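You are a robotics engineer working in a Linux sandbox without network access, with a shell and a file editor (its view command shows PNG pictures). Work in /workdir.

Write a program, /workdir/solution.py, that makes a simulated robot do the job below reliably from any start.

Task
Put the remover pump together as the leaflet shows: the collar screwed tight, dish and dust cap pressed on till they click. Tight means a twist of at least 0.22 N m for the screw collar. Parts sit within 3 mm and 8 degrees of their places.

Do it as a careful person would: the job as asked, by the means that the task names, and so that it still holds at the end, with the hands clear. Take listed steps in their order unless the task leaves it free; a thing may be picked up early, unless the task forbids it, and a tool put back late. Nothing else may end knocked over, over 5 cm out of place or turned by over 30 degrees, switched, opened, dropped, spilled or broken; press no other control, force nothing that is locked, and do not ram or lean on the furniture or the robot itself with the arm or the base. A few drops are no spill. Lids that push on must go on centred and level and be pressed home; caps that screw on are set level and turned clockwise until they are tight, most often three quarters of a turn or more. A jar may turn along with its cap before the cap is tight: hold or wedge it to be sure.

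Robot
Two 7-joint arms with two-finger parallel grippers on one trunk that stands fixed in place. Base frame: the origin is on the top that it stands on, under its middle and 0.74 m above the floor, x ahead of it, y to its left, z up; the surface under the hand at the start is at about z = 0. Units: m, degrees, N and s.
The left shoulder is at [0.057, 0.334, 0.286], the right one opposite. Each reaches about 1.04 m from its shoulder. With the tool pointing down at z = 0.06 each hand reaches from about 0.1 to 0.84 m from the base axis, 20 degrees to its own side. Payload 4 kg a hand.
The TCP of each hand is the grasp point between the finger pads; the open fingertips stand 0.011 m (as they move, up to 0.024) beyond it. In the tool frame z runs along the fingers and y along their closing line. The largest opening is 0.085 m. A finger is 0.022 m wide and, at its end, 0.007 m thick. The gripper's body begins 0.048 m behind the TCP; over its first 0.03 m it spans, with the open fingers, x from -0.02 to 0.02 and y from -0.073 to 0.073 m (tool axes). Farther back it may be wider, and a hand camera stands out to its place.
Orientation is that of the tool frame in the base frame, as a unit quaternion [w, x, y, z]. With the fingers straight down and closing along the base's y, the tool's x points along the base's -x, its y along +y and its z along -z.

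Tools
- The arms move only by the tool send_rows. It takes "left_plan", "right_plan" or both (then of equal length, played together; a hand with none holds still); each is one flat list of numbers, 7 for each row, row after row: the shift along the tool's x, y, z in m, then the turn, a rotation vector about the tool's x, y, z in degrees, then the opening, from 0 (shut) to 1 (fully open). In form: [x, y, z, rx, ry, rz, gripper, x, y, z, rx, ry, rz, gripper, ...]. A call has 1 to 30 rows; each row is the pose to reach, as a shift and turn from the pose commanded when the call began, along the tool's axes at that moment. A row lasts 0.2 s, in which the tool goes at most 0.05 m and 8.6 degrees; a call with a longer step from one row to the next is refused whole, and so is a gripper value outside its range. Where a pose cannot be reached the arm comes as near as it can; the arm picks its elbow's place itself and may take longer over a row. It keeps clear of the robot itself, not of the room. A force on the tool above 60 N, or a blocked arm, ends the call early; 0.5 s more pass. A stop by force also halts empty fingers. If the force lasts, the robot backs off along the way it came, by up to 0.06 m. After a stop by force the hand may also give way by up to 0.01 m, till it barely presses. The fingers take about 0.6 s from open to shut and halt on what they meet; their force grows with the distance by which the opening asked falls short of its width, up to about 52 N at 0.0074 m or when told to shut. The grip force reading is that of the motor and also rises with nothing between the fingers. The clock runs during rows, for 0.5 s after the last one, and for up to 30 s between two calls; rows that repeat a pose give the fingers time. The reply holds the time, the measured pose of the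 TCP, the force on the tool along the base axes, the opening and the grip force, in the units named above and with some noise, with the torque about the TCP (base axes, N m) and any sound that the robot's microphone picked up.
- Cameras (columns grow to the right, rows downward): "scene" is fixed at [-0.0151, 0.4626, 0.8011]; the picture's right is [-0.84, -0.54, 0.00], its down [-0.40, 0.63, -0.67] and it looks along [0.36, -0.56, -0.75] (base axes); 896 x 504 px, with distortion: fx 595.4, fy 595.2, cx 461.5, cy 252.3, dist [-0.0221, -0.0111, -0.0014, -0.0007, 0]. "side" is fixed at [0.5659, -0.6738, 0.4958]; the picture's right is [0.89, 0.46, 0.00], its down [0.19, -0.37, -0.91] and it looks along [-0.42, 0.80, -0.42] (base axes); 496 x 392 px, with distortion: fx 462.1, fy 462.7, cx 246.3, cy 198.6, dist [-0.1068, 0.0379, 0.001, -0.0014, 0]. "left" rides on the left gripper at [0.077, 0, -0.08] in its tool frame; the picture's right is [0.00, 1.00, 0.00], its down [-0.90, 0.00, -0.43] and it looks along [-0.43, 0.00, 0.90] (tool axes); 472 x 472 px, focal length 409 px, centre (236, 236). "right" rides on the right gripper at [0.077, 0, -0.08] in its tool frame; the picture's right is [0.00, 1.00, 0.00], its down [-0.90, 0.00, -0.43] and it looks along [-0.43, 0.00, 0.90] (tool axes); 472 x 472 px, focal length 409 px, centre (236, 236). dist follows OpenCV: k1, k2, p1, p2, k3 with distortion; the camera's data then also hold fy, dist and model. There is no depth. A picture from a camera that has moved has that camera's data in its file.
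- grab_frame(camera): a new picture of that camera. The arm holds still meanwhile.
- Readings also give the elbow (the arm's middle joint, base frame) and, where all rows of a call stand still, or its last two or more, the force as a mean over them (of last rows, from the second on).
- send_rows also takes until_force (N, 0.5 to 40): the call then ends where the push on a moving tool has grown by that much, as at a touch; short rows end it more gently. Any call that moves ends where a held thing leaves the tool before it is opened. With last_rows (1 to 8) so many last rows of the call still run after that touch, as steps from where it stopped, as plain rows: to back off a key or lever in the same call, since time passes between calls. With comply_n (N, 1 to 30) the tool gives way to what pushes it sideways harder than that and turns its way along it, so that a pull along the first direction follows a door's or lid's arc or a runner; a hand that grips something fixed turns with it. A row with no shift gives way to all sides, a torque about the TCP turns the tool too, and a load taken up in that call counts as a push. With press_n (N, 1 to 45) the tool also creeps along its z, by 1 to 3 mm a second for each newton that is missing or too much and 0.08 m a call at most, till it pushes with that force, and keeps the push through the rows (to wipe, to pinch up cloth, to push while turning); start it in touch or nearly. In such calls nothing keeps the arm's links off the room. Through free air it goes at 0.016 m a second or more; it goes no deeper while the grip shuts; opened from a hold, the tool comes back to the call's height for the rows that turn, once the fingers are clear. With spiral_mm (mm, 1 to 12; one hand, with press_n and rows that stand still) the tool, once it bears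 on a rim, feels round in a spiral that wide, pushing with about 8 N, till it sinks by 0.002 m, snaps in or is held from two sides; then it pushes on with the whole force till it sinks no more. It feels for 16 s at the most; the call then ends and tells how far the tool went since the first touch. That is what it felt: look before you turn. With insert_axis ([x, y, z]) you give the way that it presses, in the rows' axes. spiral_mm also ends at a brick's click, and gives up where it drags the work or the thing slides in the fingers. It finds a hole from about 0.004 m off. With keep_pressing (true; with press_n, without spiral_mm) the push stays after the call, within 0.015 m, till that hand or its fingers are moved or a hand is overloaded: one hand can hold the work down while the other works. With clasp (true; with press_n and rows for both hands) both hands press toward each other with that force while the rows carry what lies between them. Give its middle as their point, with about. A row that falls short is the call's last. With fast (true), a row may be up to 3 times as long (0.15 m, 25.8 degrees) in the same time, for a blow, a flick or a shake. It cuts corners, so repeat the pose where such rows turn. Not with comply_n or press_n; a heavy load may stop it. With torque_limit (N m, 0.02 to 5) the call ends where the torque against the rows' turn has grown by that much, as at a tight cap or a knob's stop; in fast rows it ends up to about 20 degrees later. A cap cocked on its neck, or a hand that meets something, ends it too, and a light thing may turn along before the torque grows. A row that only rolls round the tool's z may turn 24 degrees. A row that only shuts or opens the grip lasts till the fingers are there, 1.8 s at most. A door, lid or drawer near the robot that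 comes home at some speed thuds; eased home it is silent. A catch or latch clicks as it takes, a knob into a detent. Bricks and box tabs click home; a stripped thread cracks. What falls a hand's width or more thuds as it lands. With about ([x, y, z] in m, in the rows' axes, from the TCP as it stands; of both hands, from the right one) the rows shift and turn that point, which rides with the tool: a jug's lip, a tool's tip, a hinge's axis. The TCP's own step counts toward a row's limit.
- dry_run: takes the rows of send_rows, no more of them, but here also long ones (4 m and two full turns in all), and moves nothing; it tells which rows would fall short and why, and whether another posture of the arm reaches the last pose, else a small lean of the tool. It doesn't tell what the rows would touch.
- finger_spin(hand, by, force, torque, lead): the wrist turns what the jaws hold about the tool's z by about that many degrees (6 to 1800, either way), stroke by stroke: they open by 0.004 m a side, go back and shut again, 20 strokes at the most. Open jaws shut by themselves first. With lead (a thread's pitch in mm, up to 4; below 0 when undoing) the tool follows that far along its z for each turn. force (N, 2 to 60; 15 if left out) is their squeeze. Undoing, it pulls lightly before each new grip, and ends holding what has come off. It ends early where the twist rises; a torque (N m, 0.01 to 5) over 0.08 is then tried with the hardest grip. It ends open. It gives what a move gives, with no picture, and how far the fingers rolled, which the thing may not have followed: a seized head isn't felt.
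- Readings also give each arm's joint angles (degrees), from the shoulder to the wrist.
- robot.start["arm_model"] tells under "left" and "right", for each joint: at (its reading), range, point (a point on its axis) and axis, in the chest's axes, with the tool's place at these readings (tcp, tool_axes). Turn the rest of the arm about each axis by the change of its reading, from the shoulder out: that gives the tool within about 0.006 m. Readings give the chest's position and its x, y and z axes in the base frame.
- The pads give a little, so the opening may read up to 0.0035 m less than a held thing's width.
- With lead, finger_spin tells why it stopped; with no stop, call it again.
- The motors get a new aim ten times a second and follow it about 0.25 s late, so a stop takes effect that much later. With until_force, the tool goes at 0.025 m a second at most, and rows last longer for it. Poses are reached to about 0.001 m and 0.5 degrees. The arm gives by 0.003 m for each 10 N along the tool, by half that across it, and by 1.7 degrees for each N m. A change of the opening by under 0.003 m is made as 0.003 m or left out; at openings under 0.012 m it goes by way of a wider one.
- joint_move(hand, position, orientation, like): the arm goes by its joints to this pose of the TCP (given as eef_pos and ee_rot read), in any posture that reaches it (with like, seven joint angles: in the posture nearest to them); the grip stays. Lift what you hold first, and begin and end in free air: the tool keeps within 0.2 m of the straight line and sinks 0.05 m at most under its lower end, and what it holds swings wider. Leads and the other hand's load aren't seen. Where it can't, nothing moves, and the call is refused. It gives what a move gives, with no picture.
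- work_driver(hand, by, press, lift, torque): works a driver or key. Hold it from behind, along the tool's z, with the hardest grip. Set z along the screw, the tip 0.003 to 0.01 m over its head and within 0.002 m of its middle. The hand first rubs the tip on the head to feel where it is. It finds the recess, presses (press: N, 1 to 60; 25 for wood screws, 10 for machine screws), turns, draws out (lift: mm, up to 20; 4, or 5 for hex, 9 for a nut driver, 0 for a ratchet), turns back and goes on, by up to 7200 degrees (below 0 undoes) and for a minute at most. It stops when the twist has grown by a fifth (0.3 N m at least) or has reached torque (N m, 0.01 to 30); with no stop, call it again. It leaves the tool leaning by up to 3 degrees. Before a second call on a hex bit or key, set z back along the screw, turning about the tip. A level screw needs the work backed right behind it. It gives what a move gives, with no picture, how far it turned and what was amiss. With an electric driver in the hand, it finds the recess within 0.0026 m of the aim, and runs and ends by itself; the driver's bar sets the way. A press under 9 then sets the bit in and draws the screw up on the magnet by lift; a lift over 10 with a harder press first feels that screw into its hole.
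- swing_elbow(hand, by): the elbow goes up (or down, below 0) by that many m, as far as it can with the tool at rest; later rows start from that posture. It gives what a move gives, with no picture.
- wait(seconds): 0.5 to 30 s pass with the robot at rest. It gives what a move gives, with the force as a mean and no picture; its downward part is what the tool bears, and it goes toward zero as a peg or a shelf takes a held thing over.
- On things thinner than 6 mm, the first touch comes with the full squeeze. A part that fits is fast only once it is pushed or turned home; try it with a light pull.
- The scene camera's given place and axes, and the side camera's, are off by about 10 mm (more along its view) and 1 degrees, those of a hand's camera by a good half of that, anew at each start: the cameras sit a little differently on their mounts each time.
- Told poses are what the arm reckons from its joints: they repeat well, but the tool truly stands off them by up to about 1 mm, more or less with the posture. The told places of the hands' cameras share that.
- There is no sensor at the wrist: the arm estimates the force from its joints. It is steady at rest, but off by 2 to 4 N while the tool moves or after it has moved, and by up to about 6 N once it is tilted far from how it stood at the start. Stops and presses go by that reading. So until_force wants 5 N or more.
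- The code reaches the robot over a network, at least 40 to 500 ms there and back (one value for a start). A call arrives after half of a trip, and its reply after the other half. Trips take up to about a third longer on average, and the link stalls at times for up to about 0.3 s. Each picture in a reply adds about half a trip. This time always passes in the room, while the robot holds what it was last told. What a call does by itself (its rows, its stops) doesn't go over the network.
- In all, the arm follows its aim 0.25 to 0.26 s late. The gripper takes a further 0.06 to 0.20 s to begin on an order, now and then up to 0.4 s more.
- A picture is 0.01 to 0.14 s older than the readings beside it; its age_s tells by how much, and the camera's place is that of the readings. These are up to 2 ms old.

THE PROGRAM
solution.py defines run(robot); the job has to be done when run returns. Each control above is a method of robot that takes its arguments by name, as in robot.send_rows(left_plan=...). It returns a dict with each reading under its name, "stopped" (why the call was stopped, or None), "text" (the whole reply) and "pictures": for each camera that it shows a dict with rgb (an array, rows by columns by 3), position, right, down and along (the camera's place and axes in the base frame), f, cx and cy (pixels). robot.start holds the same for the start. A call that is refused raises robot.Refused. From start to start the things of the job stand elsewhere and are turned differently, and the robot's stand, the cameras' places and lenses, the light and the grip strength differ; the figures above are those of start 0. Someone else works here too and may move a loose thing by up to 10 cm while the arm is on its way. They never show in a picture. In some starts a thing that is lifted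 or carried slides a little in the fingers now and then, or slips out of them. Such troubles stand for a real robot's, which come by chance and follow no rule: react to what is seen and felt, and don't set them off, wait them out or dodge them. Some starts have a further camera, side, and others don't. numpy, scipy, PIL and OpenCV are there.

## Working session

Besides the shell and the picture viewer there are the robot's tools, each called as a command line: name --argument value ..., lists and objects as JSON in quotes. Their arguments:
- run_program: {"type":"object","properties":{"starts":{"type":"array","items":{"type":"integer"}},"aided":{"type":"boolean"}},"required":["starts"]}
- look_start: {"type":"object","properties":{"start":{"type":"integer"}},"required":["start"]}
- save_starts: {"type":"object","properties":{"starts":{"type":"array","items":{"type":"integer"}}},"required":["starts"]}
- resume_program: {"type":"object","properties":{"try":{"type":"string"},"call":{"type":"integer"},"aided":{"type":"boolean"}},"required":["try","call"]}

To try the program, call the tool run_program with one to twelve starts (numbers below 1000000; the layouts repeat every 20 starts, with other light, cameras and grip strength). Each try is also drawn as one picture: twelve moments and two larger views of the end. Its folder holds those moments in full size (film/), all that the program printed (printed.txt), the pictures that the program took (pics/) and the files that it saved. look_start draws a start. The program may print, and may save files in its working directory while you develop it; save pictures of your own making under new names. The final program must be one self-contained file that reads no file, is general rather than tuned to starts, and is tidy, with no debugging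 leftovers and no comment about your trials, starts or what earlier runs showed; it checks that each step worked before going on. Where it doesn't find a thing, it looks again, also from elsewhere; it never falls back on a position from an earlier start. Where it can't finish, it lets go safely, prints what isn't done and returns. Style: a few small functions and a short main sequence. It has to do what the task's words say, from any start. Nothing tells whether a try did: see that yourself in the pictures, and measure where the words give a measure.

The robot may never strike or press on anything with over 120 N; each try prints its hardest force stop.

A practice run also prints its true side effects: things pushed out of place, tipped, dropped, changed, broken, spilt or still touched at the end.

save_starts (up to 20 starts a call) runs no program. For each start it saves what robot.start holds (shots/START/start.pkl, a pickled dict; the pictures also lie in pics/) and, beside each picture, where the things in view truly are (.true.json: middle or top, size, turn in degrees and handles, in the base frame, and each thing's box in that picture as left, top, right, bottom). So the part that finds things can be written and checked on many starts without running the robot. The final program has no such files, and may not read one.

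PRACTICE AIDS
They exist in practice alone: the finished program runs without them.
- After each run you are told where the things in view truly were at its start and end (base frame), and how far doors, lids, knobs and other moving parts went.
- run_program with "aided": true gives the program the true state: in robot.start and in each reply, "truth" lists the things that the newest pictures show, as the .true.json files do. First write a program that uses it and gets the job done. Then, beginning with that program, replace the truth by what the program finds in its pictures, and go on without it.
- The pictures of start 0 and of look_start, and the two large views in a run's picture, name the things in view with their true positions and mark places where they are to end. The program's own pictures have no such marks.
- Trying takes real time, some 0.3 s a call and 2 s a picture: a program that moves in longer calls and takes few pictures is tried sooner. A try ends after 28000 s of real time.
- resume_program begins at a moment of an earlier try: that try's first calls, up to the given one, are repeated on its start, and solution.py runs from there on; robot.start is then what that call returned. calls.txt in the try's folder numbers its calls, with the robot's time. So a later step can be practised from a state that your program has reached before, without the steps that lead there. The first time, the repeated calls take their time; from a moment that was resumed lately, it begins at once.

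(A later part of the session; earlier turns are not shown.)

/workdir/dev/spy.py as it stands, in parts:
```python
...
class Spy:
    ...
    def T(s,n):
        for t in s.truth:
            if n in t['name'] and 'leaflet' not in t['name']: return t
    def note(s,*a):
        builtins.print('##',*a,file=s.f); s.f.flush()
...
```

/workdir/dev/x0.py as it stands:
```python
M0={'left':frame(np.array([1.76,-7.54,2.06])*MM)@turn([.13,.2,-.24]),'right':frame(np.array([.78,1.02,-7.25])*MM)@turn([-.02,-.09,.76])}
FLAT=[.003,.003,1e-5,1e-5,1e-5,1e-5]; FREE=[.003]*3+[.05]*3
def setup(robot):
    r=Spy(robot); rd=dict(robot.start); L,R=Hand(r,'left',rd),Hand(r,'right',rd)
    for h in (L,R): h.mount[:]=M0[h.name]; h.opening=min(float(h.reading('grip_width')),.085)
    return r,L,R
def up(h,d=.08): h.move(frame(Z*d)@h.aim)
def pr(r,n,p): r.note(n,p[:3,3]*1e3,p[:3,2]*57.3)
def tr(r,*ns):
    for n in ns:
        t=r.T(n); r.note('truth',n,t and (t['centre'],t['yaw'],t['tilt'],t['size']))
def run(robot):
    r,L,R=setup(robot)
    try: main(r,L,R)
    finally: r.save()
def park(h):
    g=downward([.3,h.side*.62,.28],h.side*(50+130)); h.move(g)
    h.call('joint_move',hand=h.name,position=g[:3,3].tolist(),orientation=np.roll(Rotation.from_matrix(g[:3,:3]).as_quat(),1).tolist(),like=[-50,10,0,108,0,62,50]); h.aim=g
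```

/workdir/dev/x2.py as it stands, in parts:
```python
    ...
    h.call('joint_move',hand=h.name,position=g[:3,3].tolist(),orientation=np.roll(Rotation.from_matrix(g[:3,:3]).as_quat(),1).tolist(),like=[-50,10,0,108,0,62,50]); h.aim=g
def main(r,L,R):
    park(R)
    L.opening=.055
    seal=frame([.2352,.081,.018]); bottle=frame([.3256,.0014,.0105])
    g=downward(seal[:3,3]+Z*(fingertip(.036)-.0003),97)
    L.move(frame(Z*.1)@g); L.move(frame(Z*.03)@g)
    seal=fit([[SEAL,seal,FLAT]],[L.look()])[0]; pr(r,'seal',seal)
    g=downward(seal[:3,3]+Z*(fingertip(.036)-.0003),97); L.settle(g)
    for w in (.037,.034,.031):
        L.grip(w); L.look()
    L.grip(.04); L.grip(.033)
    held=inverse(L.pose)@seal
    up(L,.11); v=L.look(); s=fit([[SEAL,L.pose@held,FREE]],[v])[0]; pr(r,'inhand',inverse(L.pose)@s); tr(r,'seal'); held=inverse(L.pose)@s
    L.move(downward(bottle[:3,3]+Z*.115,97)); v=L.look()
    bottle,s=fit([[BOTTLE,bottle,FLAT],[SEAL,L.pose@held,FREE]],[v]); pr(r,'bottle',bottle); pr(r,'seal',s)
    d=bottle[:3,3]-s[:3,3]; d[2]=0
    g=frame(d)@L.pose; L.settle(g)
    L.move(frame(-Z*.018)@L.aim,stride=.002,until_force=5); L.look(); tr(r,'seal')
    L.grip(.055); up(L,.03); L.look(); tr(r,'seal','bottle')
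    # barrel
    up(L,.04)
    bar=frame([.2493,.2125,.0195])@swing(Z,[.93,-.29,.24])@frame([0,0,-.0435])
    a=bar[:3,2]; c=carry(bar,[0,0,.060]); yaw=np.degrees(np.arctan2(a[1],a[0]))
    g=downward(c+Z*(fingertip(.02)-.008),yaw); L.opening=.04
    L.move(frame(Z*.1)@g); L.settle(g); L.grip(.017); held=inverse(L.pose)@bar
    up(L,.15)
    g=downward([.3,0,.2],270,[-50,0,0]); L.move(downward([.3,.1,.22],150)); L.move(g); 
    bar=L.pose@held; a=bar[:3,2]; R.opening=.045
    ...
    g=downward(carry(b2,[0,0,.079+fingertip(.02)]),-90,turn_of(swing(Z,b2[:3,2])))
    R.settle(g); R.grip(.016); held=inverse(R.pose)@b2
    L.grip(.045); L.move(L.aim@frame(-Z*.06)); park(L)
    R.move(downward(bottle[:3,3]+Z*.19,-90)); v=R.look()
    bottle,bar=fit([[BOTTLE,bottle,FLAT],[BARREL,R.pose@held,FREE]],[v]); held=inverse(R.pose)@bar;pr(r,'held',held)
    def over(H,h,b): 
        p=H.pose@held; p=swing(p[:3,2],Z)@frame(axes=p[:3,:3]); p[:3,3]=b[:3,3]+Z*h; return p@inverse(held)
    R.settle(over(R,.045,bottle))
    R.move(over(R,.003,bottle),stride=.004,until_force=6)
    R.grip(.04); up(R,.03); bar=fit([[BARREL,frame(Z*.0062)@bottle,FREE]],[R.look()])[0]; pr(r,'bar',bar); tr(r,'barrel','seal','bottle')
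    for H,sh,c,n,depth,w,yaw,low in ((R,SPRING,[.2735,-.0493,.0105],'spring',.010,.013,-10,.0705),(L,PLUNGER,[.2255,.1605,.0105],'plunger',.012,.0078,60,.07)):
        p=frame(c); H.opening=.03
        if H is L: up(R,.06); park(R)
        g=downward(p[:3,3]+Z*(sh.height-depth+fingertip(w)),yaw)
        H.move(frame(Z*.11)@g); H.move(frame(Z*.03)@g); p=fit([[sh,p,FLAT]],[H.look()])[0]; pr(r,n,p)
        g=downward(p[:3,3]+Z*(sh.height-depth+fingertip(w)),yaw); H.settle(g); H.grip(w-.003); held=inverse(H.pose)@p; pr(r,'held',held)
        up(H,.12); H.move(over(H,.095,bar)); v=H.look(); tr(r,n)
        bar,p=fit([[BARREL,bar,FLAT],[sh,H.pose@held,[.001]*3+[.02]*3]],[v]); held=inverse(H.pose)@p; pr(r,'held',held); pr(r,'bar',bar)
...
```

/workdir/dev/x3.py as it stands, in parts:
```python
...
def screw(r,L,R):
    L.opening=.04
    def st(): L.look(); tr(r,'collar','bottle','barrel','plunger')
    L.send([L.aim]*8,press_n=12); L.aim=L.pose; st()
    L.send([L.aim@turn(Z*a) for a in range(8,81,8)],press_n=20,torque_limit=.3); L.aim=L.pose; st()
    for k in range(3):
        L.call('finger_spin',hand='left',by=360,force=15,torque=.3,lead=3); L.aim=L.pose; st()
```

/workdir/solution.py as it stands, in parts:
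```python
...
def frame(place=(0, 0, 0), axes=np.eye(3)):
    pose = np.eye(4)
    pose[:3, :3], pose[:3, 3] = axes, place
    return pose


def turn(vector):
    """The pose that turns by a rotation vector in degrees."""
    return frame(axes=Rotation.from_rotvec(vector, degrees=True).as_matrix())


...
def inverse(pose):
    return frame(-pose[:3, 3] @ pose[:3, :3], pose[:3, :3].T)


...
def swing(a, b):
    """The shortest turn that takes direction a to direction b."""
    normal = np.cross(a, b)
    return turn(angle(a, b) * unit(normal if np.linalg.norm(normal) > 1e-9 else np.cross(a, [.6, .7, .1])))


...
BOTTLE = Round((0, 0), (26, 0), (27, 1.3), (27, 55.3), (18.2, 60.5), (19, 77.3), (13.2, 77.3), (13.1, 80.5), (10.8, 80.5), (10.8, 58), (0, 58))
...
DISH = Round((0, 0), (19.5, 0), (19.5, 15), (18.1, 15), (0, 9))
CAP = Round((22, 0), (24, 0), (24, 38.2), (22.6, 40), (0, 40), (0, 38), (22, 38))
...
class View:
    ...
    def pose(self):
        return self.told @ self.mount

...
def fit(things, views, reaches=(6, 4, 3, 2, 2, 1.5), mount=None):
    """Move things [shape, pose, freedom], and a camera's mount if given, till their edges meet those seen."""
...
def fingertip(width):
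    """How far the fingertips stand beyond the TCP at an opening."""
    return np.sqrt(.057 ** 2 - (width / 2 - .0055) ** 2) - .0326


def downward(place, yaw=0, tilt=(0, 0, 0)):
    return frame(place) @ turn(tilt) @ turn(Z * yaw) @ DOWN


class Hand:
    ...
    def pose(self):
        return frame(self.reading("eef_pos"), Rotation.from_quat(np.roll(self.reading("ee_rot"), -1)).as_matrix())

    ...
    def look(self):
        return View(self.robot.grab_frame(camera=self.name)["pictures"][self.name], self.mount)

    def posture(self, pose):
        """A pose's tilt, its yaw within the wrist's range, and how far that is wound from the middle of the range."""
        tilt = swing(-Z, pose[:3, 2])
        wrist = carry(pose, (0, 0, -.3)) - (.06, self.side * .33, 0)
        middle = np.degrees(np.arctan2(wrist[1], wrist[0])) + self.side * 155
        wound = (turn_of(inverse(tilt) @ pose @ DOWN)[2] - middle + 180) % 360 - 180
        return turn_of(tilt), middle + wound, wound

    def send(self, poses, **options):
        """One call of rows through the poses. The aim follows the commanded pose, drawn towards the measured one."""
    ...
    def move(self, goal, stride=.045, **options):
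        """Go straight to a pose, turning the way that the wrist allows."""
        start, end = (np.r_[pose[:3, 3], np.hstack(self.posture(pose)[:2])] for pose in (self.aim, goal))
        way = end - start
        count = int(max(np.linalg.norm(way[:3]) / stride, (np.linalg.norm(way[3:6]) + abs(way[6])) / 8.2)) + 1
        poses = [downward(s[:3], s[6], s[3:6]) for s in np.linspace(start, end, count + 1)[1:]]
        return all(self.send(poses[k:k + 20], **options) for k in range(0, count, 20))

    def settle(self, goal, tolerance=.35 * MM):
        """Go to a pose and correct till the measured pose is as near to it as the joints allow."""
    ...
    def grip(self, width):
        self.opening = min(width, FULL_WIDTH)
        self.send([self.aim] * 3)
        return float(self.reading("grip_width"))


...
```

View /workdir/v/a.png

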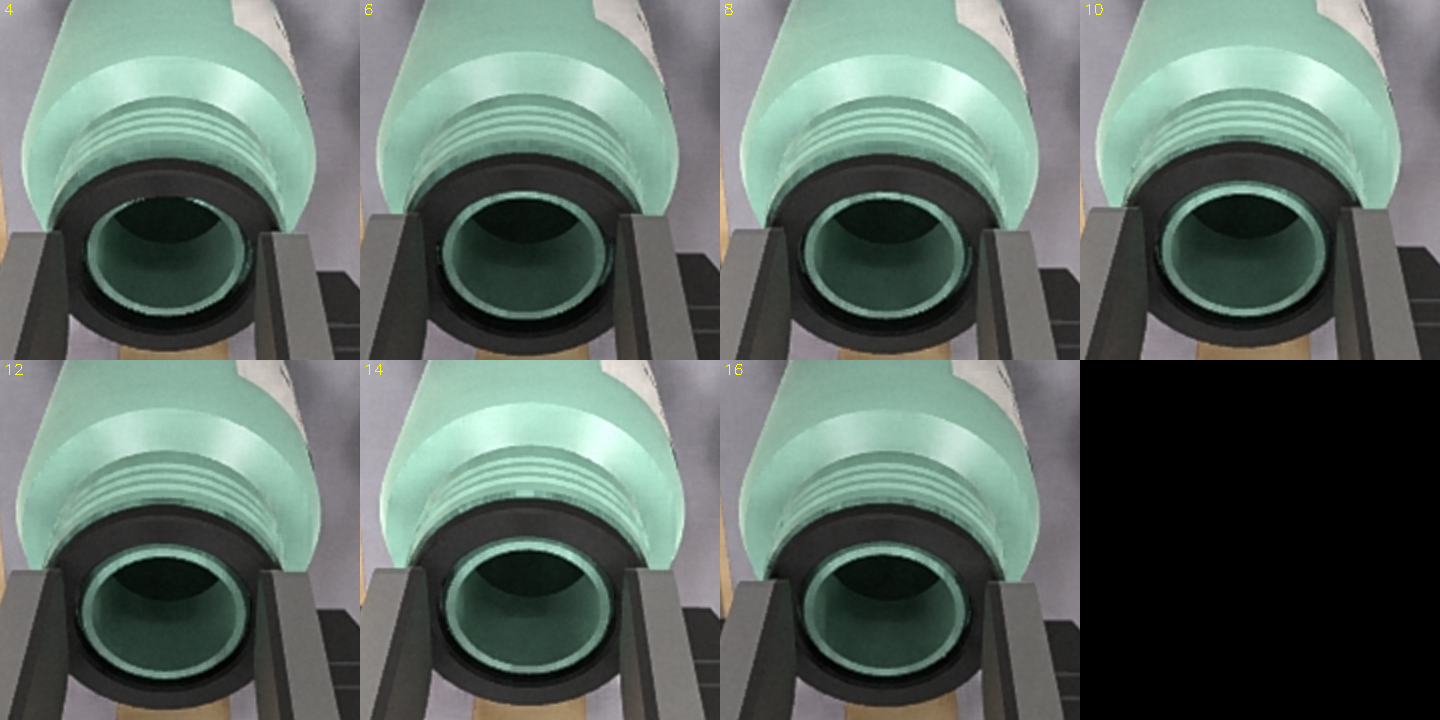

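```bash
cd /workdir && grep -h "stopped in" runs/012_start0/trace.txt | cut -c100-700; python3 - <<'EOF'
s=open('dev/x2.py').read()
body=s[s.index("    # barrel"):]
body=body.replace(".settle(",".move(").replace("over(R,.003,bottle)","over(R,.006,bottle)").replace("frame(Z*.0062)@bottle","frame(Z*.0072)@bottle")
open('dev/x6.py','w').write("def main(r,L,R):\n    up(L,.04); park(R); bottle=frame([.3258,.0004,.0105])\n"+body+'''    for k in range(3):
        L.send([L.aim@turn(Z*a) for a in (0,0,0,0,0)],press_n=25); L.aim=L.pose
    tr(r,'collar','plunger','bottle')
''')
EOF
cat src/[a-e]_*.py dev/spy.py dev/x0.py dev/x6.py > solution.py
```

```text
"stopped in row 7 (left hand): the force on the tool changed by as much as was asked; the commanded pose now lies on the row's line as far along as the tool got"] q=[35 31 -24 107 18 44 13]
```

resume_program --try "015_start0" --call 62 --aided true

```text
start 0: the program ran to its end; ended at 179 s after 77 calls; force stops 0; side effects: rp collar is still touched; picture: runs/016_start0/film.png
truly, at the start (base frame, m): neck seal middle [0.236, 0.081, 0.02], turned -83.0 degrees; pump barrel middle [0.25, 0.212, 0.019], turned 69.0 degrees; coil spring middle [0.274, -0.05, 0.024], turned 60.0 degrees; pump plunger middle [0.226, 0.16, 0.026], turned -83.0 degrees; screw collar middle [0.381, 0.103, 0.021], turned 92.0 degrees; pump dish middle [0.256, 0.0, 0.018], turned 13.0 degrees; dust cap middle [0.309, -0.107, 0.03], turned 167.0 degrees; ribbon reel middle [0.618, -0.286, 0.015], turned 7.0 degrees; remover pump leaflet middle [0.538, 0.005, 0.133], turned -82.0 degrees; ribbon reel middle [0.594, -0.42, 0.015], turned 7.0 degrees; pump bottle middle [0.326, 0.001, 0.051], turned -83.0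 degrees; wrapping paper pack middle [0.522, 0.458, 0.016], turned -80.0 degrees; small work board middle [0.286, -0.004, 0.037], turned -83.0 degrees
truly, at the end (base frame, m): neck seal middle [0.326, -0.001, 0.09], turned -78.0 degrees; pump barrel middle [0.327, -0.001, 0.06], turned -14.0 degrees; coil spring middle [0.328, -0.001, 0.08], turned 60.0 degrees; pump plunger middle [0.326, -0.002, 0.11], turned -83.0 degrees; screw collar middle [0.326, -0.001, 0.101], turned 89.0 degrees; pump dish middle [0.257, 0.0, 0.018], turned 13.0 degrees; dust cap middle [0.309, -0.107, 0.03], turned 167.0 degrees; pump bottle middle [0.326, -0.001, 0.05], turned -83.0 degrees; small work board middle [0.286, -0.004, 0.037], turned -83.0 degrees; remover pump leaflet middle [0.538, 0.005, 0.133], turned -82.0 degrees; hand towel middle [0.379, -0.893, 0.15], its own corners [[0.28, -1.124, 0.142], [0.288, -1.122, 0.148], [0.293, -1.124, 0.154], [0.284, -1.107, 0.16]], 26% lying open; ribbon reel middle [0.618, -0.286, 0.015], turned 7.0 degrees
```

```bash
cd /workdir && grep -E "##|stopped|press" runs/016_start0/trace.txt | sed 's/ q=.*//; s/, \[0.0[0-9]*, 0.0[0-9]*, 0.0[0-9]*\])//' | cut -c1-130; tail -1 runs/016_start0/calls.txt
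```

```text
## bar by right [300.49  13.32 136.  ] [  0.1  -25.1   51.51]
## held [ -0.16  -0.04 103.64] [ -0.25   0.03 -57.3 ]
## bar [325.64   0.72  16.6 ] [ 0.11  0.11 57.3 ]
## truth barrel ([0.326, 0.001, 0.061], -14.0, 0
## truth seal ([0.326, 0.001, 0.09], -78.0, 0
## truth bottle ([0.326, 0.0, 0.051], -82.0, 0
## spring [273.05 -49.12  10.5 ] [-0.   0.  57.3]
## held [ 0.09  0.28 42.2 ] [ -0.11   0.01 -57.3 ]
## truth spring ([0.327, 0.0, 0.125], 61.0, 1
## held [-0.02  0.67 42.15] [ -0.15   0.33 -57.3 ]
## bar [326.06   1.14  16.6 ] [ 0.11  0.11 57.3 ]
## truth spring ([0.327, 0.0, 0.101], 61.0, 1
## truth spring ([0.327, 0.0, 0.08], 61.0, 0
## truth barrel ([0.326, 0.001, 0.061], -14.0, 0
## plunger [225.55 160.4   10.5 ] [ 0.  -0.  57.3]
## held [-0.17 -0.4  44.2 ] [  0.1    0.06 -57.3 ]
## truth plunger ([0.326, 0.0, 0.127], -83.0, 1
## held [-0.3  -0.17 44.17] [  0.1    0.24 -57.3 ]
## bar [325.61   0.4   16.6 ] [ 0.11  0.11 57.3 ]
57 l t=156.9 p=[325.4 0.2 138.4] F=[-0.4 -0.5 1.7] M=[0.26 0.04 0.1] w=8.1/42.3 {'until_force': 5} ["stopped in row 9 (left hand):
## truth plunger ([0.326, 0.0, 0.11], -83.0, 0
## truth plunger ([0.326, 0.0, 0.11], -83.0, 0
## truth barrel ([0.326, 0.0, 0.061], -14.0, 0
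## collar [377.34 102.21   5.31] [14.25  2.   55.46]
## held [-0.41 -0.96 29.57] [  0.29   0.08 -57.3 ]
## held [ 0.01 -0.01 29.08] [ -0.11  -0.57 -57.3 ]
## bottle [324.83   0.41  10.5 ] [-0.  -0.  57.3]
73 l t=173.7 p=[325.7 0.5 114.6] F=[-0.7 1.1 1.2] M=[0.19 -0.15 -0.07] w=46.2/35.3 {'until_force': 8} ["stopped in row 13 (left ha
## truth collar ([0.326, 0.0, 0.101], 92.0, 0
## truth plunger ([0.327, 0.0, 0.11], -83.0, 0
## truth bottle ([0.326, 0.0, 0.051], -83.0, 0
75 l t=175.4 p=[325.7 -0.2 111.8] F=[-0.6 4.4 25.2] M=[0.59 0.11 0.03] w=46.2/34.0 {'press_n': 25} 
76 l t=177.0 p=[325.7 -0.7 111.8] F=[-0.5 3.6 24.9] M=[0.59 0.09 0.03] w=46.2/34.1 {'press_n': 25} 
77 l t=178.6 p=[325.6 -1.1 111.8] F=[-0.5 3.0 24.8] M=[0.59 0.06 0.02] w=46.2/34.4 {'press_n': 25} 
## truth collar ([0.326, -0.001, 0.101], 89.0, 0
## truth plunger ([0.326, -0.002, 0.11], -83.0, 0
## truth bottle ([0.326, -0.001, 0.05], -83.0, 0
139 178.6 s send_rows
```

```bash
cd /workdir && cat > dev/x7.py <<'EOF'
def main(r,L,R):
    L.opening=0.03
    def st(): L.look(); c,b=r.T('collar'),r.T('bottle'); r.note('collar',c['centre'],c['yaw'],'bottle',b['centre'],b['yaw'],b['tilt'])
    c=np.array([.3258,-.0007,0]); 
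    L.send([L.aim]*3+[L.aim@turn(Z*a) for a in range(8,41,8)],press_n=20); L.aim=L.pose; st()
    for k in range(3):
        L.grip(.062); L.aim=L.pose; L.move(downward(c+Z*.125,L.posture(L.aim)[1])); L.move(downward(c+Z*.125,200)); L.move(downward(c+Z*.113,200)); L.grip(.03)
        for j in range(4):
            a=L.aim; ok=L.send([a]*2+[a@turn(Z*x) for x in range(8,49,8)],press_n=25,torque_limit=.5); st()
            L.aim=downward(c+Z*L.pose[2,3],L.posture(L.pose)[1])
            if L.readings['stopped']: return
EOF
cat src/[a-e]_*.py dev/spy.py dev/x0.py dev/x7.py > solution.py
```

```text
(no output)
```

resume_program --try "016_start0" --call 139 --aided true

```text
start 0: the program ran to its end; ended at 245 s after 44 calls; force stops 0; side effects: rp collar is still touched; picture: runs/017_start0/film.png
truly, at the start (base frame, m): neck seal middle [0.236, 0.081, 0.02], turned -83.0 degrees; pump barrel middle [0.25, 0.212, 0.019], turned 69.0 degrees; coil spring middle [0.274, -0.05, 0.024], turned 60.0 degrees; pump plunger middle [0.226, 0.16, 0.026], turned -83.0 degrees; screw collar middle [0.381, 0.103, 0.021], turned 92.0 degrees; pump dish middle [0.256, 0.0, 0.018], turned 13.0 degrees; dust cap middle [0.309, -0.107, 0.03], turned 167.0 degrees; ribbon reel middle [0.618, -0.286, 0.015], turned 7.0 degrees; remover pump leaflet middle [0.538, 0.005, 0.133], turned -82.0 degrees; ribbon reel middle [0.594, -0.42, 0.015], turned 7.0 degrees; pump bottle middle [0.326, 0.001, 0.051], turned -83.0 degrees; wrapping paper pack middle [0.522, 0.458, 0.016], turned -80.0 degrees; small work board middle [0.286, -0.004, 0.037], turned -83.0 degrees
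truly, at the end (base frame, m): neck seal middle [0.328, -0.003, 0.09], turned -83.0 degrees; pump barrel middle [0.328, -0.003, 0.06], turned -19.0 degrees; coil spring middle [0.329, -0.003, 0.08], turned 55.0 degrees; pump plunger middle [0.328, -0.003, 0.11], turned -89.0 degrees; screw collar middle [0.328, -0.003, 0.096], turned -163.0 degrees; pump dish middle [0.257, -0.001, 0.018], turned 13.0 degrees; dust cap middle [0.309, -0.107, 0.03], turned 167.0 degrees; pump bottle middle [0.328, -0.004, 0.05], turned -88.0 degrees; small work board middle [0.286, -0.004, 0.037], turned -83.0 degrees; remover pump leaflet middle [0.538, 0.005, 0.133], turned -82.0 degrees; hand towel middle [0.379, -0.893, 0.15], its own corners [[0.28, -1.124, 0.142], [0.288, -1.122, 0.148], [0.293, -1.124, 0.154], [0.284, -1.107, 0.16]], 26% lying open; ribbon reel middle [0.618, -0.286, 0.015], turned 7.0 degrees
```

```bash
cd /workdir && grep -v picture runs/017_start0/trace.txt | sed "s/{'press_n.*}//" | cut -c1-250
```

```text
1 l t=180.8 p=[325.5 -1.5 111.8] F=[1.0 1.9 21.3] M=[0.16 -0.05 -0.02] w=46.2/50.3   q=[14 43 -57 106 45 55 117]
## collar [0.326, -0.002, 0.1] 49.0 bottle [0.326, -0.002, 0.05] -83.0 0
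3 l t=182.9 p=[325.0 -1.9 111.8] F=[-1.1 -1.1 -0.4] M=[0.15 -0.29 0.0] w=62.5/0.0   q=[14 43 -57 106 45 55 117]
4 l t=183.7 p=[326.0 1.7 116.6] F=[-0.9 -0.3 -0.6] M=[0.12 -0.23 -0.1] w=62.5/0.0   q=[14 44 -58 105 44 57 119]
5 l t=188.3 p=[325.5 0.1 122.2] F=[-0.3 -0.8 1.1] M=[0.2 0.23 -0.05] w=62.5/0.0   q=[39 30 -16 105 11 46 -10]
6 l t=190.7 p=[326.0 -1.1 124.7] F=[0.0 -0.4 -0.8] M=[0.27 0.09 -0.06] w=62.5/0.1   q=[53 28 3 106 -2 45 -68]
7 l t=191.5 p=[325.2 -0.2 112.7] F=[-1.3 -0.7 1.3] M=[0.36 -0.05 0.08] w=62.5/0.1   q=[53 29 3 106 -2 43 -68]
8 l t=192.9 p=[325.2 -0.3 112.7] F=[-1.3 -0.3 0.7] M=[0.3 -0.07 0.09] w=46.6/52.4   q=[53 29 3 106 -2 43 -68]
9 l t=195.3 p=[326.5 -3.0 110.6] F=[-2.8 2.6 23.9] M=[0.14 0.03 0.01] w=46.6/52.0   q=[44 30 -10 106 8 42 -30]
## collar [0.326, -0.003, 0.1] 2.0 bottle [0.326, -0.003, 0.05] -84.0 0
11 l t=197.7 p=[326.3 -3.1 110.0] F=[-0.5 1.2 24.1] M=[0.32 0.22 0.04] w=46.6/51.5   q=[34 32 -23 106 18 43 7]
## collar [0.326, -0.003, 0.1] -45.0 bottle [0.326, -0.003, 0.05] -84.0 0
13 l t=200.1 p=[326.3 -3.2 109.2] F=[-2.2 0.6 24.7] M=[0.29 0.09 -0.17] w=46.6/51.3   q=[25 35 -37 106 28 46 46]
## collar [0.327, -0.003, 0.099] -93.0 bottle [0.327, -0.003, 0.05] -84.0 0
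15 l t=202.9 p=[326.3 -3.1 108.7] F=[-0.8 -0.4 25.0] M=[0.31 0.22 -0.03] w=46.6/51.5   q=[19 40 -49 106 39 51 84]
## collar [0.327, -0.003, 0.099] -141.0 bottle [0.327, -0.003, 0.05] -85.0 0
17 l t=204.9 p=[326.1 -2.9 108.9] F=[0.0 -1.1 1.3] M=[0.22 0.05 -0.06] w=62.5/0.0   q=[19 40 -49 106 39 51 84]
18 l t=205.7 p=[324.7 1.2 113.2] F=[0.6 -0.9 1.1] M=[0.38 0.17 -0.12] w=62.5/0.0   q=[18 40 -50 105 38 53 85]
19 l t=210.3 p=[326.3 -0.7 122.7] F=[-0.8 0.6 -0.1] M=[0.28 -0.03 -0.07] w=62.5/0.1   q=[45 29 -7 105 4 45 -43]
20 l t=211.7 p=[325.8 -0.6 125.3] F=[0.1 -0.7 1.1] M=[0.23 -0.08 -0.21] w=62.5/0.1   q=[52 28 1 106 -1 45 -70]
21 l t=212.5 p=[326.4 -0.7 112.9] F=[0.2 -0.8 3.0] M=[0.27 -0.01 -0.04] w=62.5/0.1   q=[52 29 1 106 -1 43 -70]
22 l t=214.1 p=[326.4 -0.8 113.1] F=[-0.1 -1.4 2.2] M=[0.19 -0.07 -0.06] w=46.6/51.5   q=[52 29 1 106 -1 43 -70]
23 l t=216.9 p=[327.5 -3.0 111.2] F=[-1.6 1.9 27.0] M=[0.25 0.17 0.08] w=46.6/52.1   q=[42 30 -12 106 8 43 -31]
## collar [0.327, -0.003, 0.098] 170.0 bottle [0.327, -0.003, 0.05] -85.0 0
25 l t=219.3 p=[327.2 -3.5 110.4] F=[-3.1 1.4 25.0] M=[0.0 0.16 0.15] w=46.6/51.8   q=[33 32 -25 106 19 44 7]
## collar [0.328, -0.003, 0.098] 122.0 bottle [0.327, -0.003, 0.05] -86.0 0
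27 l t=221.7 p=[327.2 -3.3 109.9] F=[-1.3 -0.6 25.2] M=[0.18 0.17 0.07] w=46.6/51.4   q=[25 36 -38 106 29 47 45]
## collar [0.328, -0.003, 0.098] 74.0 bottle [0.328, -0.003, 0.05] -86.0 0
29 l t=224.1 p=[327.0 -3.3 109.5] F=[-1.9 -0.7 25.6] M=[0.5 -0.06 0.07] w=46.6/52.0   q=[18 40 -50 106 40 51 83]
## collar [0.328, -0.003, 0.097] 26.0 bottle [0.328, -0.003, 0.05] -86.0 0
31 l t=226.7 p=[326.6 -2.9 109.8] F=[0.5 -1.3 -0.2] M=[0.43 -0.07 0.02] w=62.5/0.1   q=[18 40 -50 106 40 51 83]
32 l t=227.4 p=[325.3 1.4 113.8] F=[-0.4 -1.9 0.1] M=[0.46 -0.23 -0.14] w=62.5/0.1   q=[17 40 -51 105 38 53 85]
33 l t=232.1 p=[325.5 0.4 123.1] F=[0.0 -0.2 -0.7] M=[0.11 0.07 -0.1] w=62.5/0.0   q=[45 29 -8 105 5 45 -43]
34 l t=233.4 p=[326.3 -0.6 124.1] F=[0.2 -0.7 -0.2] M=[0.35 -0.05 -0.06] w=62.5/0.1   q=[51 28 1 106 0 45 -71]
35 l t=234.2 p=[325.5 -0.1 112.7] F=[0.6 -0.3 2.1] M=[0.26 0.18 -0.05] w=62.5/0.1   q=[51 29 0 107 0 43 -70]
36 l t=235.8 p=[326.1 -0.2 113.2] F=[0.1 -0.9 2.2] M=[0.16 0.05 -0.17] w=46.6/51.5   q=[51 29 0 107 0 43 -70]
37 l t=238.1 p=[327.6 -2.4 109.9] F=[-2.8 0.4 25.0] M=[0.39 -0.19 -0.01] w=46.2/51.6   q=[42 30 -12 106 9 42 -32]
## collar [0.328, -0.003, 0.097] -19.0 bottle [0.328, -0.003, 0.05] -86.0 0
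39 l t=240.5 p=[327.8 -2.8 109.3] F=[-0.9 0.8 24.7] M=[0.11 0.24 0.2] w=46.2/51.9   q=[33 33 -25 106 20 44 6]
## collar [0.328, -0.004, 0.096] -67.0 bottle [0.328, -0.003, 0.05] -87.0 0
41 l t=242.9 p=[327.9 -2.8 108.9] F=[0.2 0.9 25.3] M=[0.29 0.16 -0.01] w=46.2/52.2   q=[25 36 -38 106 30 47 44]
## collar [0.328, -0.004, 0.096] -114.0 bottle [0.328, -0.004, 0.05] -87.0 0
43 l t=245.3 p=[328.0 -3.1 108.4] F=[2.9 -1.3 22.8] M=[0.2 0.15 -0.07] w=46.2/51.7   q=[18 41 -51 105 40 52 83]
## collar [0.328, -0.003, 0.096] -163.0 bottle [0.328, -0.004, 0.05] -87.0 0
```

```bash
cd /workdir && cat > dev/x7.py <<'EOF'
def main(r,L,R):
    L.opening=0.03
    def st(): L.look(); c,b=r.T('collar'),r.T('bottle'); r.note('collar',c['centre'],c['yaw'],'bottle',b['centre'],b['yaw'],b['tilt'],'rel',(c['yaw']-b['yaw'])%360)
    def regrip():
        c=L.pose[:3,3]*[1,1,0]; z=L.pose[2,3]
        a=L.aim; L.send([a@frame(-Z*.008)]*2); L.aim=L.pose; L.grip(.062); L.aim=L.pose
        L.move(downward(c+Z*.112,200)); L.move(downward(c+Z*.110,200)); L.grip(.03)
    for k in range(4):
        regrip(); a=L.aim; L.send([a]*4+[a@turn(Z*x) for x in range(12,180,12)],press_n=25,torque_limit=.15); st(); L.aim=L.pose
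        if L.readings['stopped']: break
    regrip()
    for n,t in ((25,.15),(25,.3),(25,.45),(40,.45),(40,.7)):
        a=L.aim; L.send([a]*4,press_n=n); L.send([a@turn(Z*x) for x in range(3,37,3)],press_n=n,torque_limit=t); st(); L.aim=L.pose
EOF
cat src/[a-e]_*.py dev/spy.py dev/x0.py dev/x7.py > solution.py; tail -1 runs/017_start0/calls.txt
```

```text
183 245.4 s grab_frame
```

resume_program --try "017_start0" --call 183 --aided true

```text
start 0: the program ran to its end; ended at 292 s after 27 calls; force stops 0; side effects: rp bottle is still touched; rp collar is still touched; picture: runs/018_start0/film.png
truly, at the start (base frame, m): neck seal middle [0.236, 0.081, 0.02], turned -83.0 degrees; pump barrel middle [0.25, 0.212, 0.019], turned 69.0 degrees; coil spring middle [0.274, -0.05, 0.024], turned 60.0 degrees; pump plunger middle [0.226, 0.16, 0.026], turned -83.0 degrees; screw collar middle [0.381, 0.103, 0.021], turned 92.0 degrees; pump dish middle [0.256, 0.0, 0.018], turned 13.0 degrees; dust cap middle [0.309, -0.107, 0.03], turned 167.0 degrees; ribbon reel middle [0.618, -0.286, 0.015], turned 7.0 degrees; remover pump leaflet middle [0.538, 0.005, 0.133], turned -82.0 degrees; ribbon reel middle [0.594, -0.42, 0.015], turned 7.0 degrees; pump bottle middle [0.326, 0.001, 0.051], turned -83.0 degrees; wrapping paper pack middle [0.522, 0.458, 0.016], turned -80.0 degrees; small work board middle [0.286, -0.004, 0.037], turned -83.0 degrees
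truly, at the end (base frame, m): pump barrel middle [0.332, -0.009, 0.06], turned -33.0 degrees; pump plunger middle [0.332, -0.009, 0.11], turned -101.0 degrees; screw collar middle [0.332, -0.008, 0.094], turned -22.0 degrees; pump dish middle [0.257, -0.001, 0.018], turned 13.0 degrees; dust cap middle [0.309, -0.107, 0.03], turned 167.0 degrees; pump bottle middle [0.332, -0.008, 0.05], turned -101.0 degrees; small work board middle [0.287, -0.004, 0.037], turned -83.0 degrees; remover pump leaflet middle [0.538, 0.005, 0.133], turned -82.0 degrees; hand towel middle [0.379, -0.893, 0.15], its own corners [[0.28, -1.124, 0.142], [0.288, -1.122, 0.148], [0.293, -1.124, 0.154], [0.284, -1.107, 0.16]], 26% lying open; ribbon reel middle [0.618, -0.286, 0.015], turned 7.0 degrees
```

```bash
cd /workdir && grep -v picture runs/018_start0/trace.txt | sed "s/'press_n'://; s/'torque_limit'://; s/ q=.* \(-*[0-9]*\)\]/ q7=\1/" | cut -c1-220
```

```text
1 l t=246.5 p=[327.6 -2.4 108.6] F=[1.8 -3.5 6.8] M=[-0.05 -0.13 -0.08] w=46.2/51.4   q7=83
2 l t=248.3 p=[327.4 -2.1 108.6] F=[-0.1 -0.3 -0.1] M=[0.09 0.03 -0.09] w=62.5/0.1   q7=83
3 l t=252.9 p=[325.9 -0.7 108.1] F=[-0.7 -0.4 0.6] M=[0.04 -0.12 -0.01] w=62.5/0.0   q7=-44
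4 l t=254.5 p=[328.1 -3.3 109.8] F=[-1.1 -1.6 0.3] M=[0.3 -0.12 0.03] w=62.5/0.0   q7=-70
5 l t=256.1 p=[328.0 -3.4 109.8] F=[0.2 -0.6 1.5] M=[0.25 0.06 0.09] w=46.6/51.7   q7=-70
6 l t=258.8 p=[328.4 -4.3 108.7] F=[-1.4 0.3 1.3] M=[0.23 -0.14 -0.1] w=46.6/51.5 { 25  0.15} ['stopped in row 9 (left hand): the torque grew by the amount asked; the commanded pose is now the measured one'] q7=-38
## collar [0.328, -0.004, 0.096] 157.0 bottle [0.328, -0.004, 0.051] -84.0 1 rel 241.0
8 l t=260.0 p=[328.2 -4.2 116.5] F=[-0.4 0.4 -1.1] M=[0.01 -0.02 -0.12] w=46.6/51.4   q7=-38
9 l t=261.4 p=[328.2 -4.2 116.5] F=[-0.2 0.3 -0.3] M=[0.03 0.01 -0.13] w=61.4/0.0   q7=-38
10 l t=263.0 p=[329.0 -4.4 111.7] F=[0.5 -0.7 0.6] M=[0.1 0.23 0.1] w=61.4/0.0   q7=-70
11 l t=263.8 p=[329.3 -4.7 109.7] F=[-1.8 -1.3 1.6] M=[0.17 -0.03 0.07] w=61.4/0.0   q7=-69
12 l t=265.4 p=[329.1 -4.4 109.9] F=[-1.7 -0.8 0.8] M=[0.1 -0.02 0.04] w=47.4/51.8   q7=-69
13 l t=266.8 p=[329.5 -4.6 109.3] F=[-4.6 5.1 25.8] M=[0.32 0.17 0.02] w=46.6/51.8 { 25}  q7=-70
14 l t=270.2 p=[329.8 -5.6 107.8] F=[-3.8 3.6 24.3] M=[0.35 -0.13 -0.12] w=46.6/52.3 { 25  0.15}  q7=-41
## collar [0.329, -0.006, 0.095] 121.0 bottle [0.329, -0.005, 0.05] -86.0 0 rel 207.0
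16 l t=271.7 p=[330.2 -5.9 107.7] F=[-4.7 1.7 24.2] M=[0.23 -0.17 -0.12] w=46.6/51.8 { 25}  q7=-41
17 l t=275.9 p=[330.2 -7.2 107.2] F=[-3.0 0.1 25.1] M=[0.27 -0.14 -0.04] w=46.6/52.1 { 25  0.3}  q7=-13
## collar [0.33, -0.007, 0.095] 85.0 bottle [0.33, -0.006, 0.05] -87.0 0 rel 172.0
19 l t=277.5 p=[330.3 -7.3 107.2] F=[-2.9 0.1 24.9] M=[0.25 -0.15 -0.05] w=46.6/51.9 { 25}  q7=-13
20 l t=280.5 p=[329.7 -7.4 106.3] F=[-1.8 -0.3 25.0] M=[0.18 0.29 0.06] w=46.6/51.6 { 25  0.45}  q7=15
## collar [0.33, -0.007, 0.094] 49.0 bottle [0.33, -0.007, 0.05] -87.0 0 rel 136.0
22 l t=282.0 p=[329.8 -8.1 95.4] F=[-1.3 0.2 29.3] M=[0.21 0.19 0.08] w=46.6/51.7 { 40}  q7=15
23 l t=285.0 p=[329.5 -8.2 94.5] F=[-3.7 0.9 40.0] M=[0.4 0.62 0.2] w=46.6/51.9 { 40  0.45}  q7=43
## collar [0.331, -0.007, 0.094] 14.0 bottle [0.331, -0.007, 0.05] -90.0 0 rel 104.0
25 l t=286.5 p=[329.8 -8.4 94.5] F=[-2.8 0.8 39.7] M=[0.38 0.64 0.04] w=46.6/51.6 { 40}  q7=43
26 l t=291.5 p=[330.0 -8.6 94.3] F=[-1.7 0.0 39.0] M=[0.66 0.36 0.25] w=46.6/51.6 { 40  0.7}  q7=71
## collar [0.332, -0.008, 0.094] -21.0 bottle [0.332, -0.008, 0.05] -101.0 0 rel 80.0
```

```bash
cd /workdir && cat > dev/x7.py <<'EOF'
def main(r,L,R):
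    L.opening=0.03
    def st(): L.look(); c,b=r.T('collar'),r.T('bottle'); r.note('collar',c['centre'],c['yaw'],'bottle',b['centre'],b['yaw'],b['tilt'],'rel',(c['yaw']-b['yaw'])%360)
    def regrip():
        c=L.pose[:3,3]*[1,1,0]; z=L.pose[2,3]
        L.grip(.06); L.aim=L.pose; L.move(frame(Z*.025)@L.aim); L.aim=L.pose
        L.move(downward(c+Z*.125,190)); L.move(downward(c+Z*.1235,190)); L.grip(.03)
    for k in range(2):
        regrip(); L.send([L.aim]*6,press_n=40)
        for j in range(9):
            a=L.aim=L.pose; L.send([a@turn(Z*x) for x in range(5,21,5)],press_n=40,torque_limit=.45); st()
            if L.readings['stopped']: return
EOF
cat src/[a-e]_*.py dev/spy.py dev/x0.py dev/x7.py > solution.py
```

```text
(no output)
```

resume_program --try "018_start0" --call 204 --aided true

```text
start 0: the program ran to its end; ended at 332 s after 49 calls; force stops 0; side effects: rp collar is still touched; picture: runs/019_start0/film.png
truly, at the start (base frame, m): neck seal middle [0.236, 0.081, 0.02], turned -83.0 degrees; pump barrel middle [0.25, 0.212, 0.019], turned 69.0 degrees; coil spring middle [0.274, -0.05, 0.024], turned 60.0 degrees; pump plunger middle [0.226, 0.16, 0.026], turned -83.0 degrees; screw collar middle [0.381, 0.103, 0.021], turned 92.0 degrees; pump dish middle [0.256, 0.0, 0.018], turned 13.0 degrees; dust cap middle [0.309, -0.107, 0.03], turned 167.0 degrees; ribbon reel middle [0.618, -0.286, 0.015], turned 7.0 degrees; remover pump leaflet middle [0.538, 0.005, 0.133], turned -82.0 degrees; ribbon reel middle [0.594, -0.42, 0.015], turned 7.0 degrees; pump bottle middle [0.326, 0.001, 0.051], turned -83.0 degrees; wrapping paper pack middle [0.522, 0.458, 0.016], turned -80.0 degrees; small work board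 middle [0.286, -0.004, 0.037], turned -83.0 degrees
truly, at the end (base frame, m): pump plunger middle [0.335, -0.018, 0.11], turned -99.0 degrees; screw collar middle [0.335, -0.018, 0.092], turned 68.0 degrees; pump dish middle [0.257, -0.002, 0.018], turned 13.0 degrees; dust cap middle [0.31, -0.108, 0.03], turned 167.0 degrees; pump bottle middle [0.335, -0.018, 0.051], turned -100.0 degrees; small work board middle [0.287, -0.005, 0.037], turned -83.0 degrees; remover pump leaflet middle [0.538, 0.005, 0.133], turned -82.0 degrees; hand towel middle [0.379, -0.893, 0.15], its own corners [[0.28, -1.124, 0.142], [0.288, -1.122, 0.148], [0.293, -1.124, 0.154], [0.284, -1.107, 0.16]], 26% lying open; ribbon reel middle [0.618, -0.286, 0.015], turned 7.0 degrees; ribbon reel middle [0.594, -0.42, 0.015], turned 7.0 degrees
```

```bash
cd /workdir && grep -v picture runs/019_start0/trace.txt | sed "s/{'press_n.*}//; s/ q=.* \(-*[0-9]*\)\]/ q7=\1/" | cut -c1-170
```

```text
1 l t=282.6 p=[329.7 -6.9 106.5] F=[-0.3 -1.0 0.6] M=[0.23 0.01 0.12] w=60.7/0.1   q7=15
2 l t=283.4 p=[327.8 -4.5 119.4] F=[0.4 -0.8 0.9] M=[0.31 0.2 -0.11] w=60.7/0.1   q7=16
3 l t=286.5 p=[330.5 -7.5 124.7] F=[-1.3 0.2 0.0] M=[0.15 -0.17 -0.02] w=60.7/0.0   q7=-62
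4 l t=287.3 p=[330.1 -6.9 123.3] F=[-0.6 -0.5 1.0] M=[0.21 -0.04 -0.03] w=60.7/0.0   q7=-62
5 l t=288.9 p=[330.1 -6.8 123.7] F=[-0.9 -0.5 2.0] M=[0.25 -0.07 -0.05] w=41.4/51.7   q7=-62
6 l t=290.7 p=[330.9 -8.0 121.6] F=[-6.8 6.8 39.3] M=[0.81 0.33 -0.07] w=41.4/51.7   q7=-63
7 l t=292.1 p=[331.3 -8.5 121.4] F=[-5.1 5.4 37.2] M=[0.58 0.15 0.05] w=41.4/51.4   q7=-47
## collar [0.331, -0.008, 0.094] 31.0 bottle [0.331, -0.008, 0.05] -86.0 0 rel 117.0
9 l t=293.8 p=[331.7 -9.1 121.2] F=[-5.4 4.9 40.9] M=[0.55 0.11 0.0] w=41.4/52.2   q7=-30
## collar [0.332, -0.009, 0.094] 11.0 bottle [0.332, -0.009, 0.05] -87.0 1 rel 98.0
11 l t=295.3 p=[332.1 -9.7 121.1] F=[-4.7 5.5 40.5] M=[0.36 0.31 0.01] w=41.4/52.0   q7=-14
## collar [0.333, -0.01, 0.094] -9.0 bottle [0.332, -0.01, 0.05] -87.0 1 rel 78.0
13 l t=296.9 p=[332.5 -9.9 120.9] F=[-5.1 3.6 42.9] M=[0.45 0.34 0.11] w=41.4/51.5   q7=2
## collar [0.333, -0.01, 0.094] -29.0 bottle [0.333, -0.01, 0.05] -87.0 0 rel 58.0
15 l t=298.5 p=[332.3 -10.4 120.8] F=[-3.4 1.7 40.8] M=[0.62 0.43 -0.05] w=41.4/52.0   q7=18
## collar [0.333, -0.011, 0.094] -48.0 bottle [0.333, -0.011, 0.05] -88.0 0 rel 40.0
17 l t=300.0 p=[332.5 -10.7 120.7] F=[-1.7 2.6 39.2] M=[0.55 0.51 -0.12] w=41.4/51.5   q7=34
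## collar [0.333, -0.011, 0.093] -69.0 bottle [0.333, -0.011, 0.05] -88.0 0 rel 19.0
19 l t=301.5 p=[332.8 -11.0 120.6] F=[-1.1 3.3 41.6] M=[0.41 0.54 0.03] w=41.4/51.8   q7=50
## collar [0.333, -0.011, 0.093] -89.0 bottle [0.333, -0.011, 0.05] -88.0 0 rel 359.0
21 l t=303.2 p=[333.1 -10.9 120.4] F=[-1.7 1.4 39.3] M=[0.69 0.14 0.14] w=41.1/51.5   q7=66
## collar [0.333, -0.011, 0.093] -109.0 bottle [0.333, -0.011, 0.05] -89.0 0 rel 340.0
23 l t=304.7 p=[333.0 -11.1 120.3] F=[-0.6 1.4 39.2] M=[0.68 0.25 0.0] w=41.1/51.8   q7=82
## collar [0.333, -0.011, 0.093] -128.0 bottle [0.334, -0.012, 0.05] -89.0 0 rel 321.0
25 l t=307.4 p=[333.3 -11.2 120.7] F=[-1.4 -2.2 -0.3] M=[0.4 -0.15 -0.15] w=59.9/0.0   q7=82
26 l t=308.3 p=[330.5 -6.8 126.0] F=[0.7 -2.1 0.2] M=[0.46 0.05 -0.1] w=59.9/0.1   q7=83
27 l t=312.9 p=[333.0 -11.0 125.1] F=[-0.6 0.5 0.8] M=[0.09 -0.1 -0.15] w=59.9/0.0   q7=-49
28 l t=313.9 p=[332.5 -11.6 125.2] F=[0.6 0.4 1.9] M=[0.05 0.04 -0.22] w=59.9/0.0   q7=-63
29 l t=314.7 p=[332.6 -11.5 123.8] F=[-0.1 -0.6 1.4] M=[0.21 -0.01 -0.26] w=59.9/0.1   q7=-63
30 l t=316.3 p=[332.6 -11.5 123.9] F=[-0.2 -0.5 1.8] M=[0.23 0.01 -0.26] w=41.1/51.8   q7=-63
31 l t=318.1 p=[333.9 -12.8 120.4] F=[-5.9 5.2 39.3] M=[0.51 -0.01 -0.04] w=40.7/50.5   q7=-63
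32 l t=319.7 p=[334.4 -13.4 120.2] F=[-5.4 3.9 38.1] M=[0.79 -0.09 0.07] w=40.7/50.4   q7=-47
## collar [0.336, -0.014, 0.093] -146.0 bottle [0.335, -0.013, 0.05] -88.0 1 rel 302.0
34 l t=321.2 p=[334.6 -13.5 119.9] F=[-4.9 6.1 39.2] M=[0.32 -0.04 -0.08] w=40.7/50.0   q7=-31
## collar [0.336, -0.014, 0.093] -166.0 bottle [0.336, -0.014, 0.05] -89.0 0 rel 283.0
36 l t=322.8 p=[335.2 -13.8 119.7] F=[-3.3 2.8 40.1] M=[0.55 0.18 -0.08] w=40.7/50.3   q7=-14
## collar [0.336, -0.015, 0.092] 174.0 bottle [0.336, -0.015, 0.05] -89.0 0 rel 263.0
38 l t=324.3 p=[335.8 -14.3 119.5] F=[-4.4 4.3 40.6] M=[0.19 0.23 -0.07] w=40.7/50.2   q7=1
## collar [0.336, -0.016, 0.092] 154.0 bottle [0.336, -0.015, 0.05] -89.0 0 rel 243.0
40 l t=325.8 p=[336.0 -14.6 119.3] F=[-2.2 3.1 40.5] M=[0.56 0.53 -0.11] w=40.7/49.6   q7=17
## collar [0.336, -0.016, 0.092] 134.0 bottle [0.337, -0.016, 0.05] -90.0 0 rel 224.0
42 l t=327.4 p=[336.1 -14.8 119.1] F=[0.4 2.3 41.8] M=[0.55 0.41 -0.09] w=40.7/50.0   q7=33
## collar [0.336, -0.016, 0.092] 115.0 bottle [0.337, -0.016, 0.05] -90.0 0 rel 205.0
44 l t=328.9 p=[336.3 -15.1 119.0] F=[0.3 3.6 40.0] M=[0.17 0.25 0.03] w=40.7/50.1   q7=50
## collar [0.336, -0.016, 0.092] 94.0 bottle [0.336, -0.016, 0.05] -91.0 0 rel 185.0
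46 l t=330.4 p=[336.6 -16.7 119.1] F=[0.9 -0.7 39.5] M=[0.34 0.41 0.14] w=40.7/50.1   q7=65
## collar [0.336, -0.017, 0.092] 75.0 bottle [0.336, -0.018, 0.05] -94.0 0 rel 169.0
48 l t=331.7 p=[335.4 -16.8 119.4] F=[-0.4 -0.1 3.0] M=[0.37 -0.08 0.05] w=40.7/50.2  ['stopped in row 3 (left hand): the torque grew by the amount asked; the commanded p
## collar [0.335, -0.018, 0.092] 68.0 bottle [0.335, -0.018, 0.051] -100.0 0 rel 168.0
```

```bash
cd /workdir && cat > dev/x8.py <<'EOF'
def main(r,L,R):
    L.opening=0.03
    def st(): L.look(); c,b=r.T('collar'),r.T('bottle'); r.note('collar',c['centre'],c['yaw'],'bottle',b['centre'],b['yaw'],b['tilt'],'rel',(c['yaw']-b['yaw'])%360)
    L.send([L.aim]*6,press_n=44)
    for j in range(5):
        a=L.aim=L.pose; L.send([a@turn(Z*x) for x in (3,6,9)],press_n=44)
    st(); bottle=frame(L.pose[:3,3]*[1,1,0]+Z*.0105)
    L.grip(.06); L.aim=L.pose; up(L,.06); L.aim=L.pose
    def over(H,h,b): 
        p=H.pose@held; p=swing(p[:3,2],Z)@frame(axes=p[:3,:3]); p[:3,3]=b[:3,3]+Z*h; return p@inverse(held)
    for H,sh,c,n,depth,w,yaw,hi,low in ((L,DISH,[.257,-.002,.0105],'dish',.010,.039,90,.122,.09),(L,CAP,[.31,-.108,.0105],'cap',.018,.048,30,.128,.07)):
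        p=frame(c); H.opening=w+.02
        g=downward(p[:3,3]+Z*(sh.height-depth+fingertip(w)),yaw)
        H.move(frame(Z*.15)@g); H.move(frame(Z*.04)@g); p=fit([[sh,p,FLAT]],[H.look()])[0]; pr(r,n,p)
        g=downward(p[:3,3]+Z*(sh.height-depth+fingertip(w)),yaw); H.move(g); H.grip(w-.008); held=inverse(H.pose)@p; pr(r,'held',held)
        up(H,.15); H.move(over(H,hi+.015,bottle)); v=H.look(); tr(r,n)
        bottle,p=fit([[BOTTLE,bottle,FLAT],[sh,H.pose@held,[.001]*3+[.02]*3]],[v]); held=inverse(H.pose)@p; pr(r,'held',held); pr(r,'bottle',bottle)
        H.move(over(H,hi,bottle)); H.move(over(H,low,bottle),stride=.002,until_force=5); H.look(); tr(r,n,'plunger','bottle')
        for f in (10,17,24):
            H.aim=H.pose; H.send([H.aim]*8,press_n=f); H.look(); tr(r,n,'plunger')
        H.grip(w+.02); H.aim=H.pose; up(H,.05); H.aim=H.pose; H.look(); tr(r,n,'plunger','bottle')
        H.grip(.012); H.move(frame(-Z*.05)@H.aim,stride=.004,until_force=6)
        for f in (30,45):
            H.aim=H.pose; H.send([H.aim]*8,press_n=f); H.look(); tr(r,n,'plunger')
        H.aim=H.pose; up(H,.06); H.aim=H.pose; H.look(); tr(r,n,'plunger','bottle')
EOF
cat src/[a-e]_*.py dev/spy.py dev/x0.py dev/x8.py > solution.py; tail -1 runs/019_start0/calls.txt
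```

```text
253 331.8 s grab_frame
```

resume_program --try "019_start0" --call 253 --aided true

```text
start 0: the program ran to its end; ended at 417 s after 66 calls; force stops 1, the hardest at 60 N; side effects: none; picture: runs/020_start0/film.png
truly, at the start (base frame, m): neck seal middle [0.236, 0.081, 0.02], turned -83.0 degrees; pump barrel middle [0.25, 0.212, 0.019], turned 69.0 degrees; coil spring middle [0.274, -0.05, 0.024], turned 60.0 degrees; pump plunger middle [0.226, 0.16, 0.026], turned -83.0 degrees; screw collar middle [0.381, 0.103, 0.021], turned 92.0 degrees; pump dish middle [0.256, 0.0, 0.018], turned 13.0 degrees; dust cap middle [0.309, -0.107, 0.03], turned 167.0 degrees; ribbon reel middle [0.618, -0.286, 0.015], turned 7.0 degrees; remover pump leaflet middle [0.538, 0.005, 0.133], turned -82.0 degrees; ribbon reel middle [0.594, -0.42, 0.015], turned 7.0 degrees; pump bottle middle [0.326, 0.001, 0.051], turned -83.0 degrees; wrapping paper pack middle [0.522, 0.458, 0.016], turned -80.0 degrees; small work board middle [0.286, -0.004, 0.037], turned -83.0 degrees
truly, at the end (base frame, m): pump plunger middle [0.34, -0.027, 0.11], turned -140.0 degrees; screw collar middle [0.34, -0.027, 0.092], turned 25.0 degrees; pump dish middle [0.258, -0.002, 0.018], turned 13.0 degrees; dust cap middle [0.34, -0.027, 0.117], turned 167.0 degrees; pump bottle middle [0.34, -0.027, 0.051], turned -140.0 degrees; small work board middle [0.287, -0.006, 0.037], turned -83.0 degrees; remover pump leaflet middle [0.538, 0.005, 0.133], turned -82.0 degrees; hand towel middle [0.379, -0.893, 0.15], its own corners [[0.28, -1.124, 0.142], [0.288, -1.122, 0.148], [0.293, -1.124, 0.154], [0.284, -1.107, 0.16]], 26% lying open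; ribbon reel middle [0.618, -0.286, 0.015], turned 7.0 degrees
```

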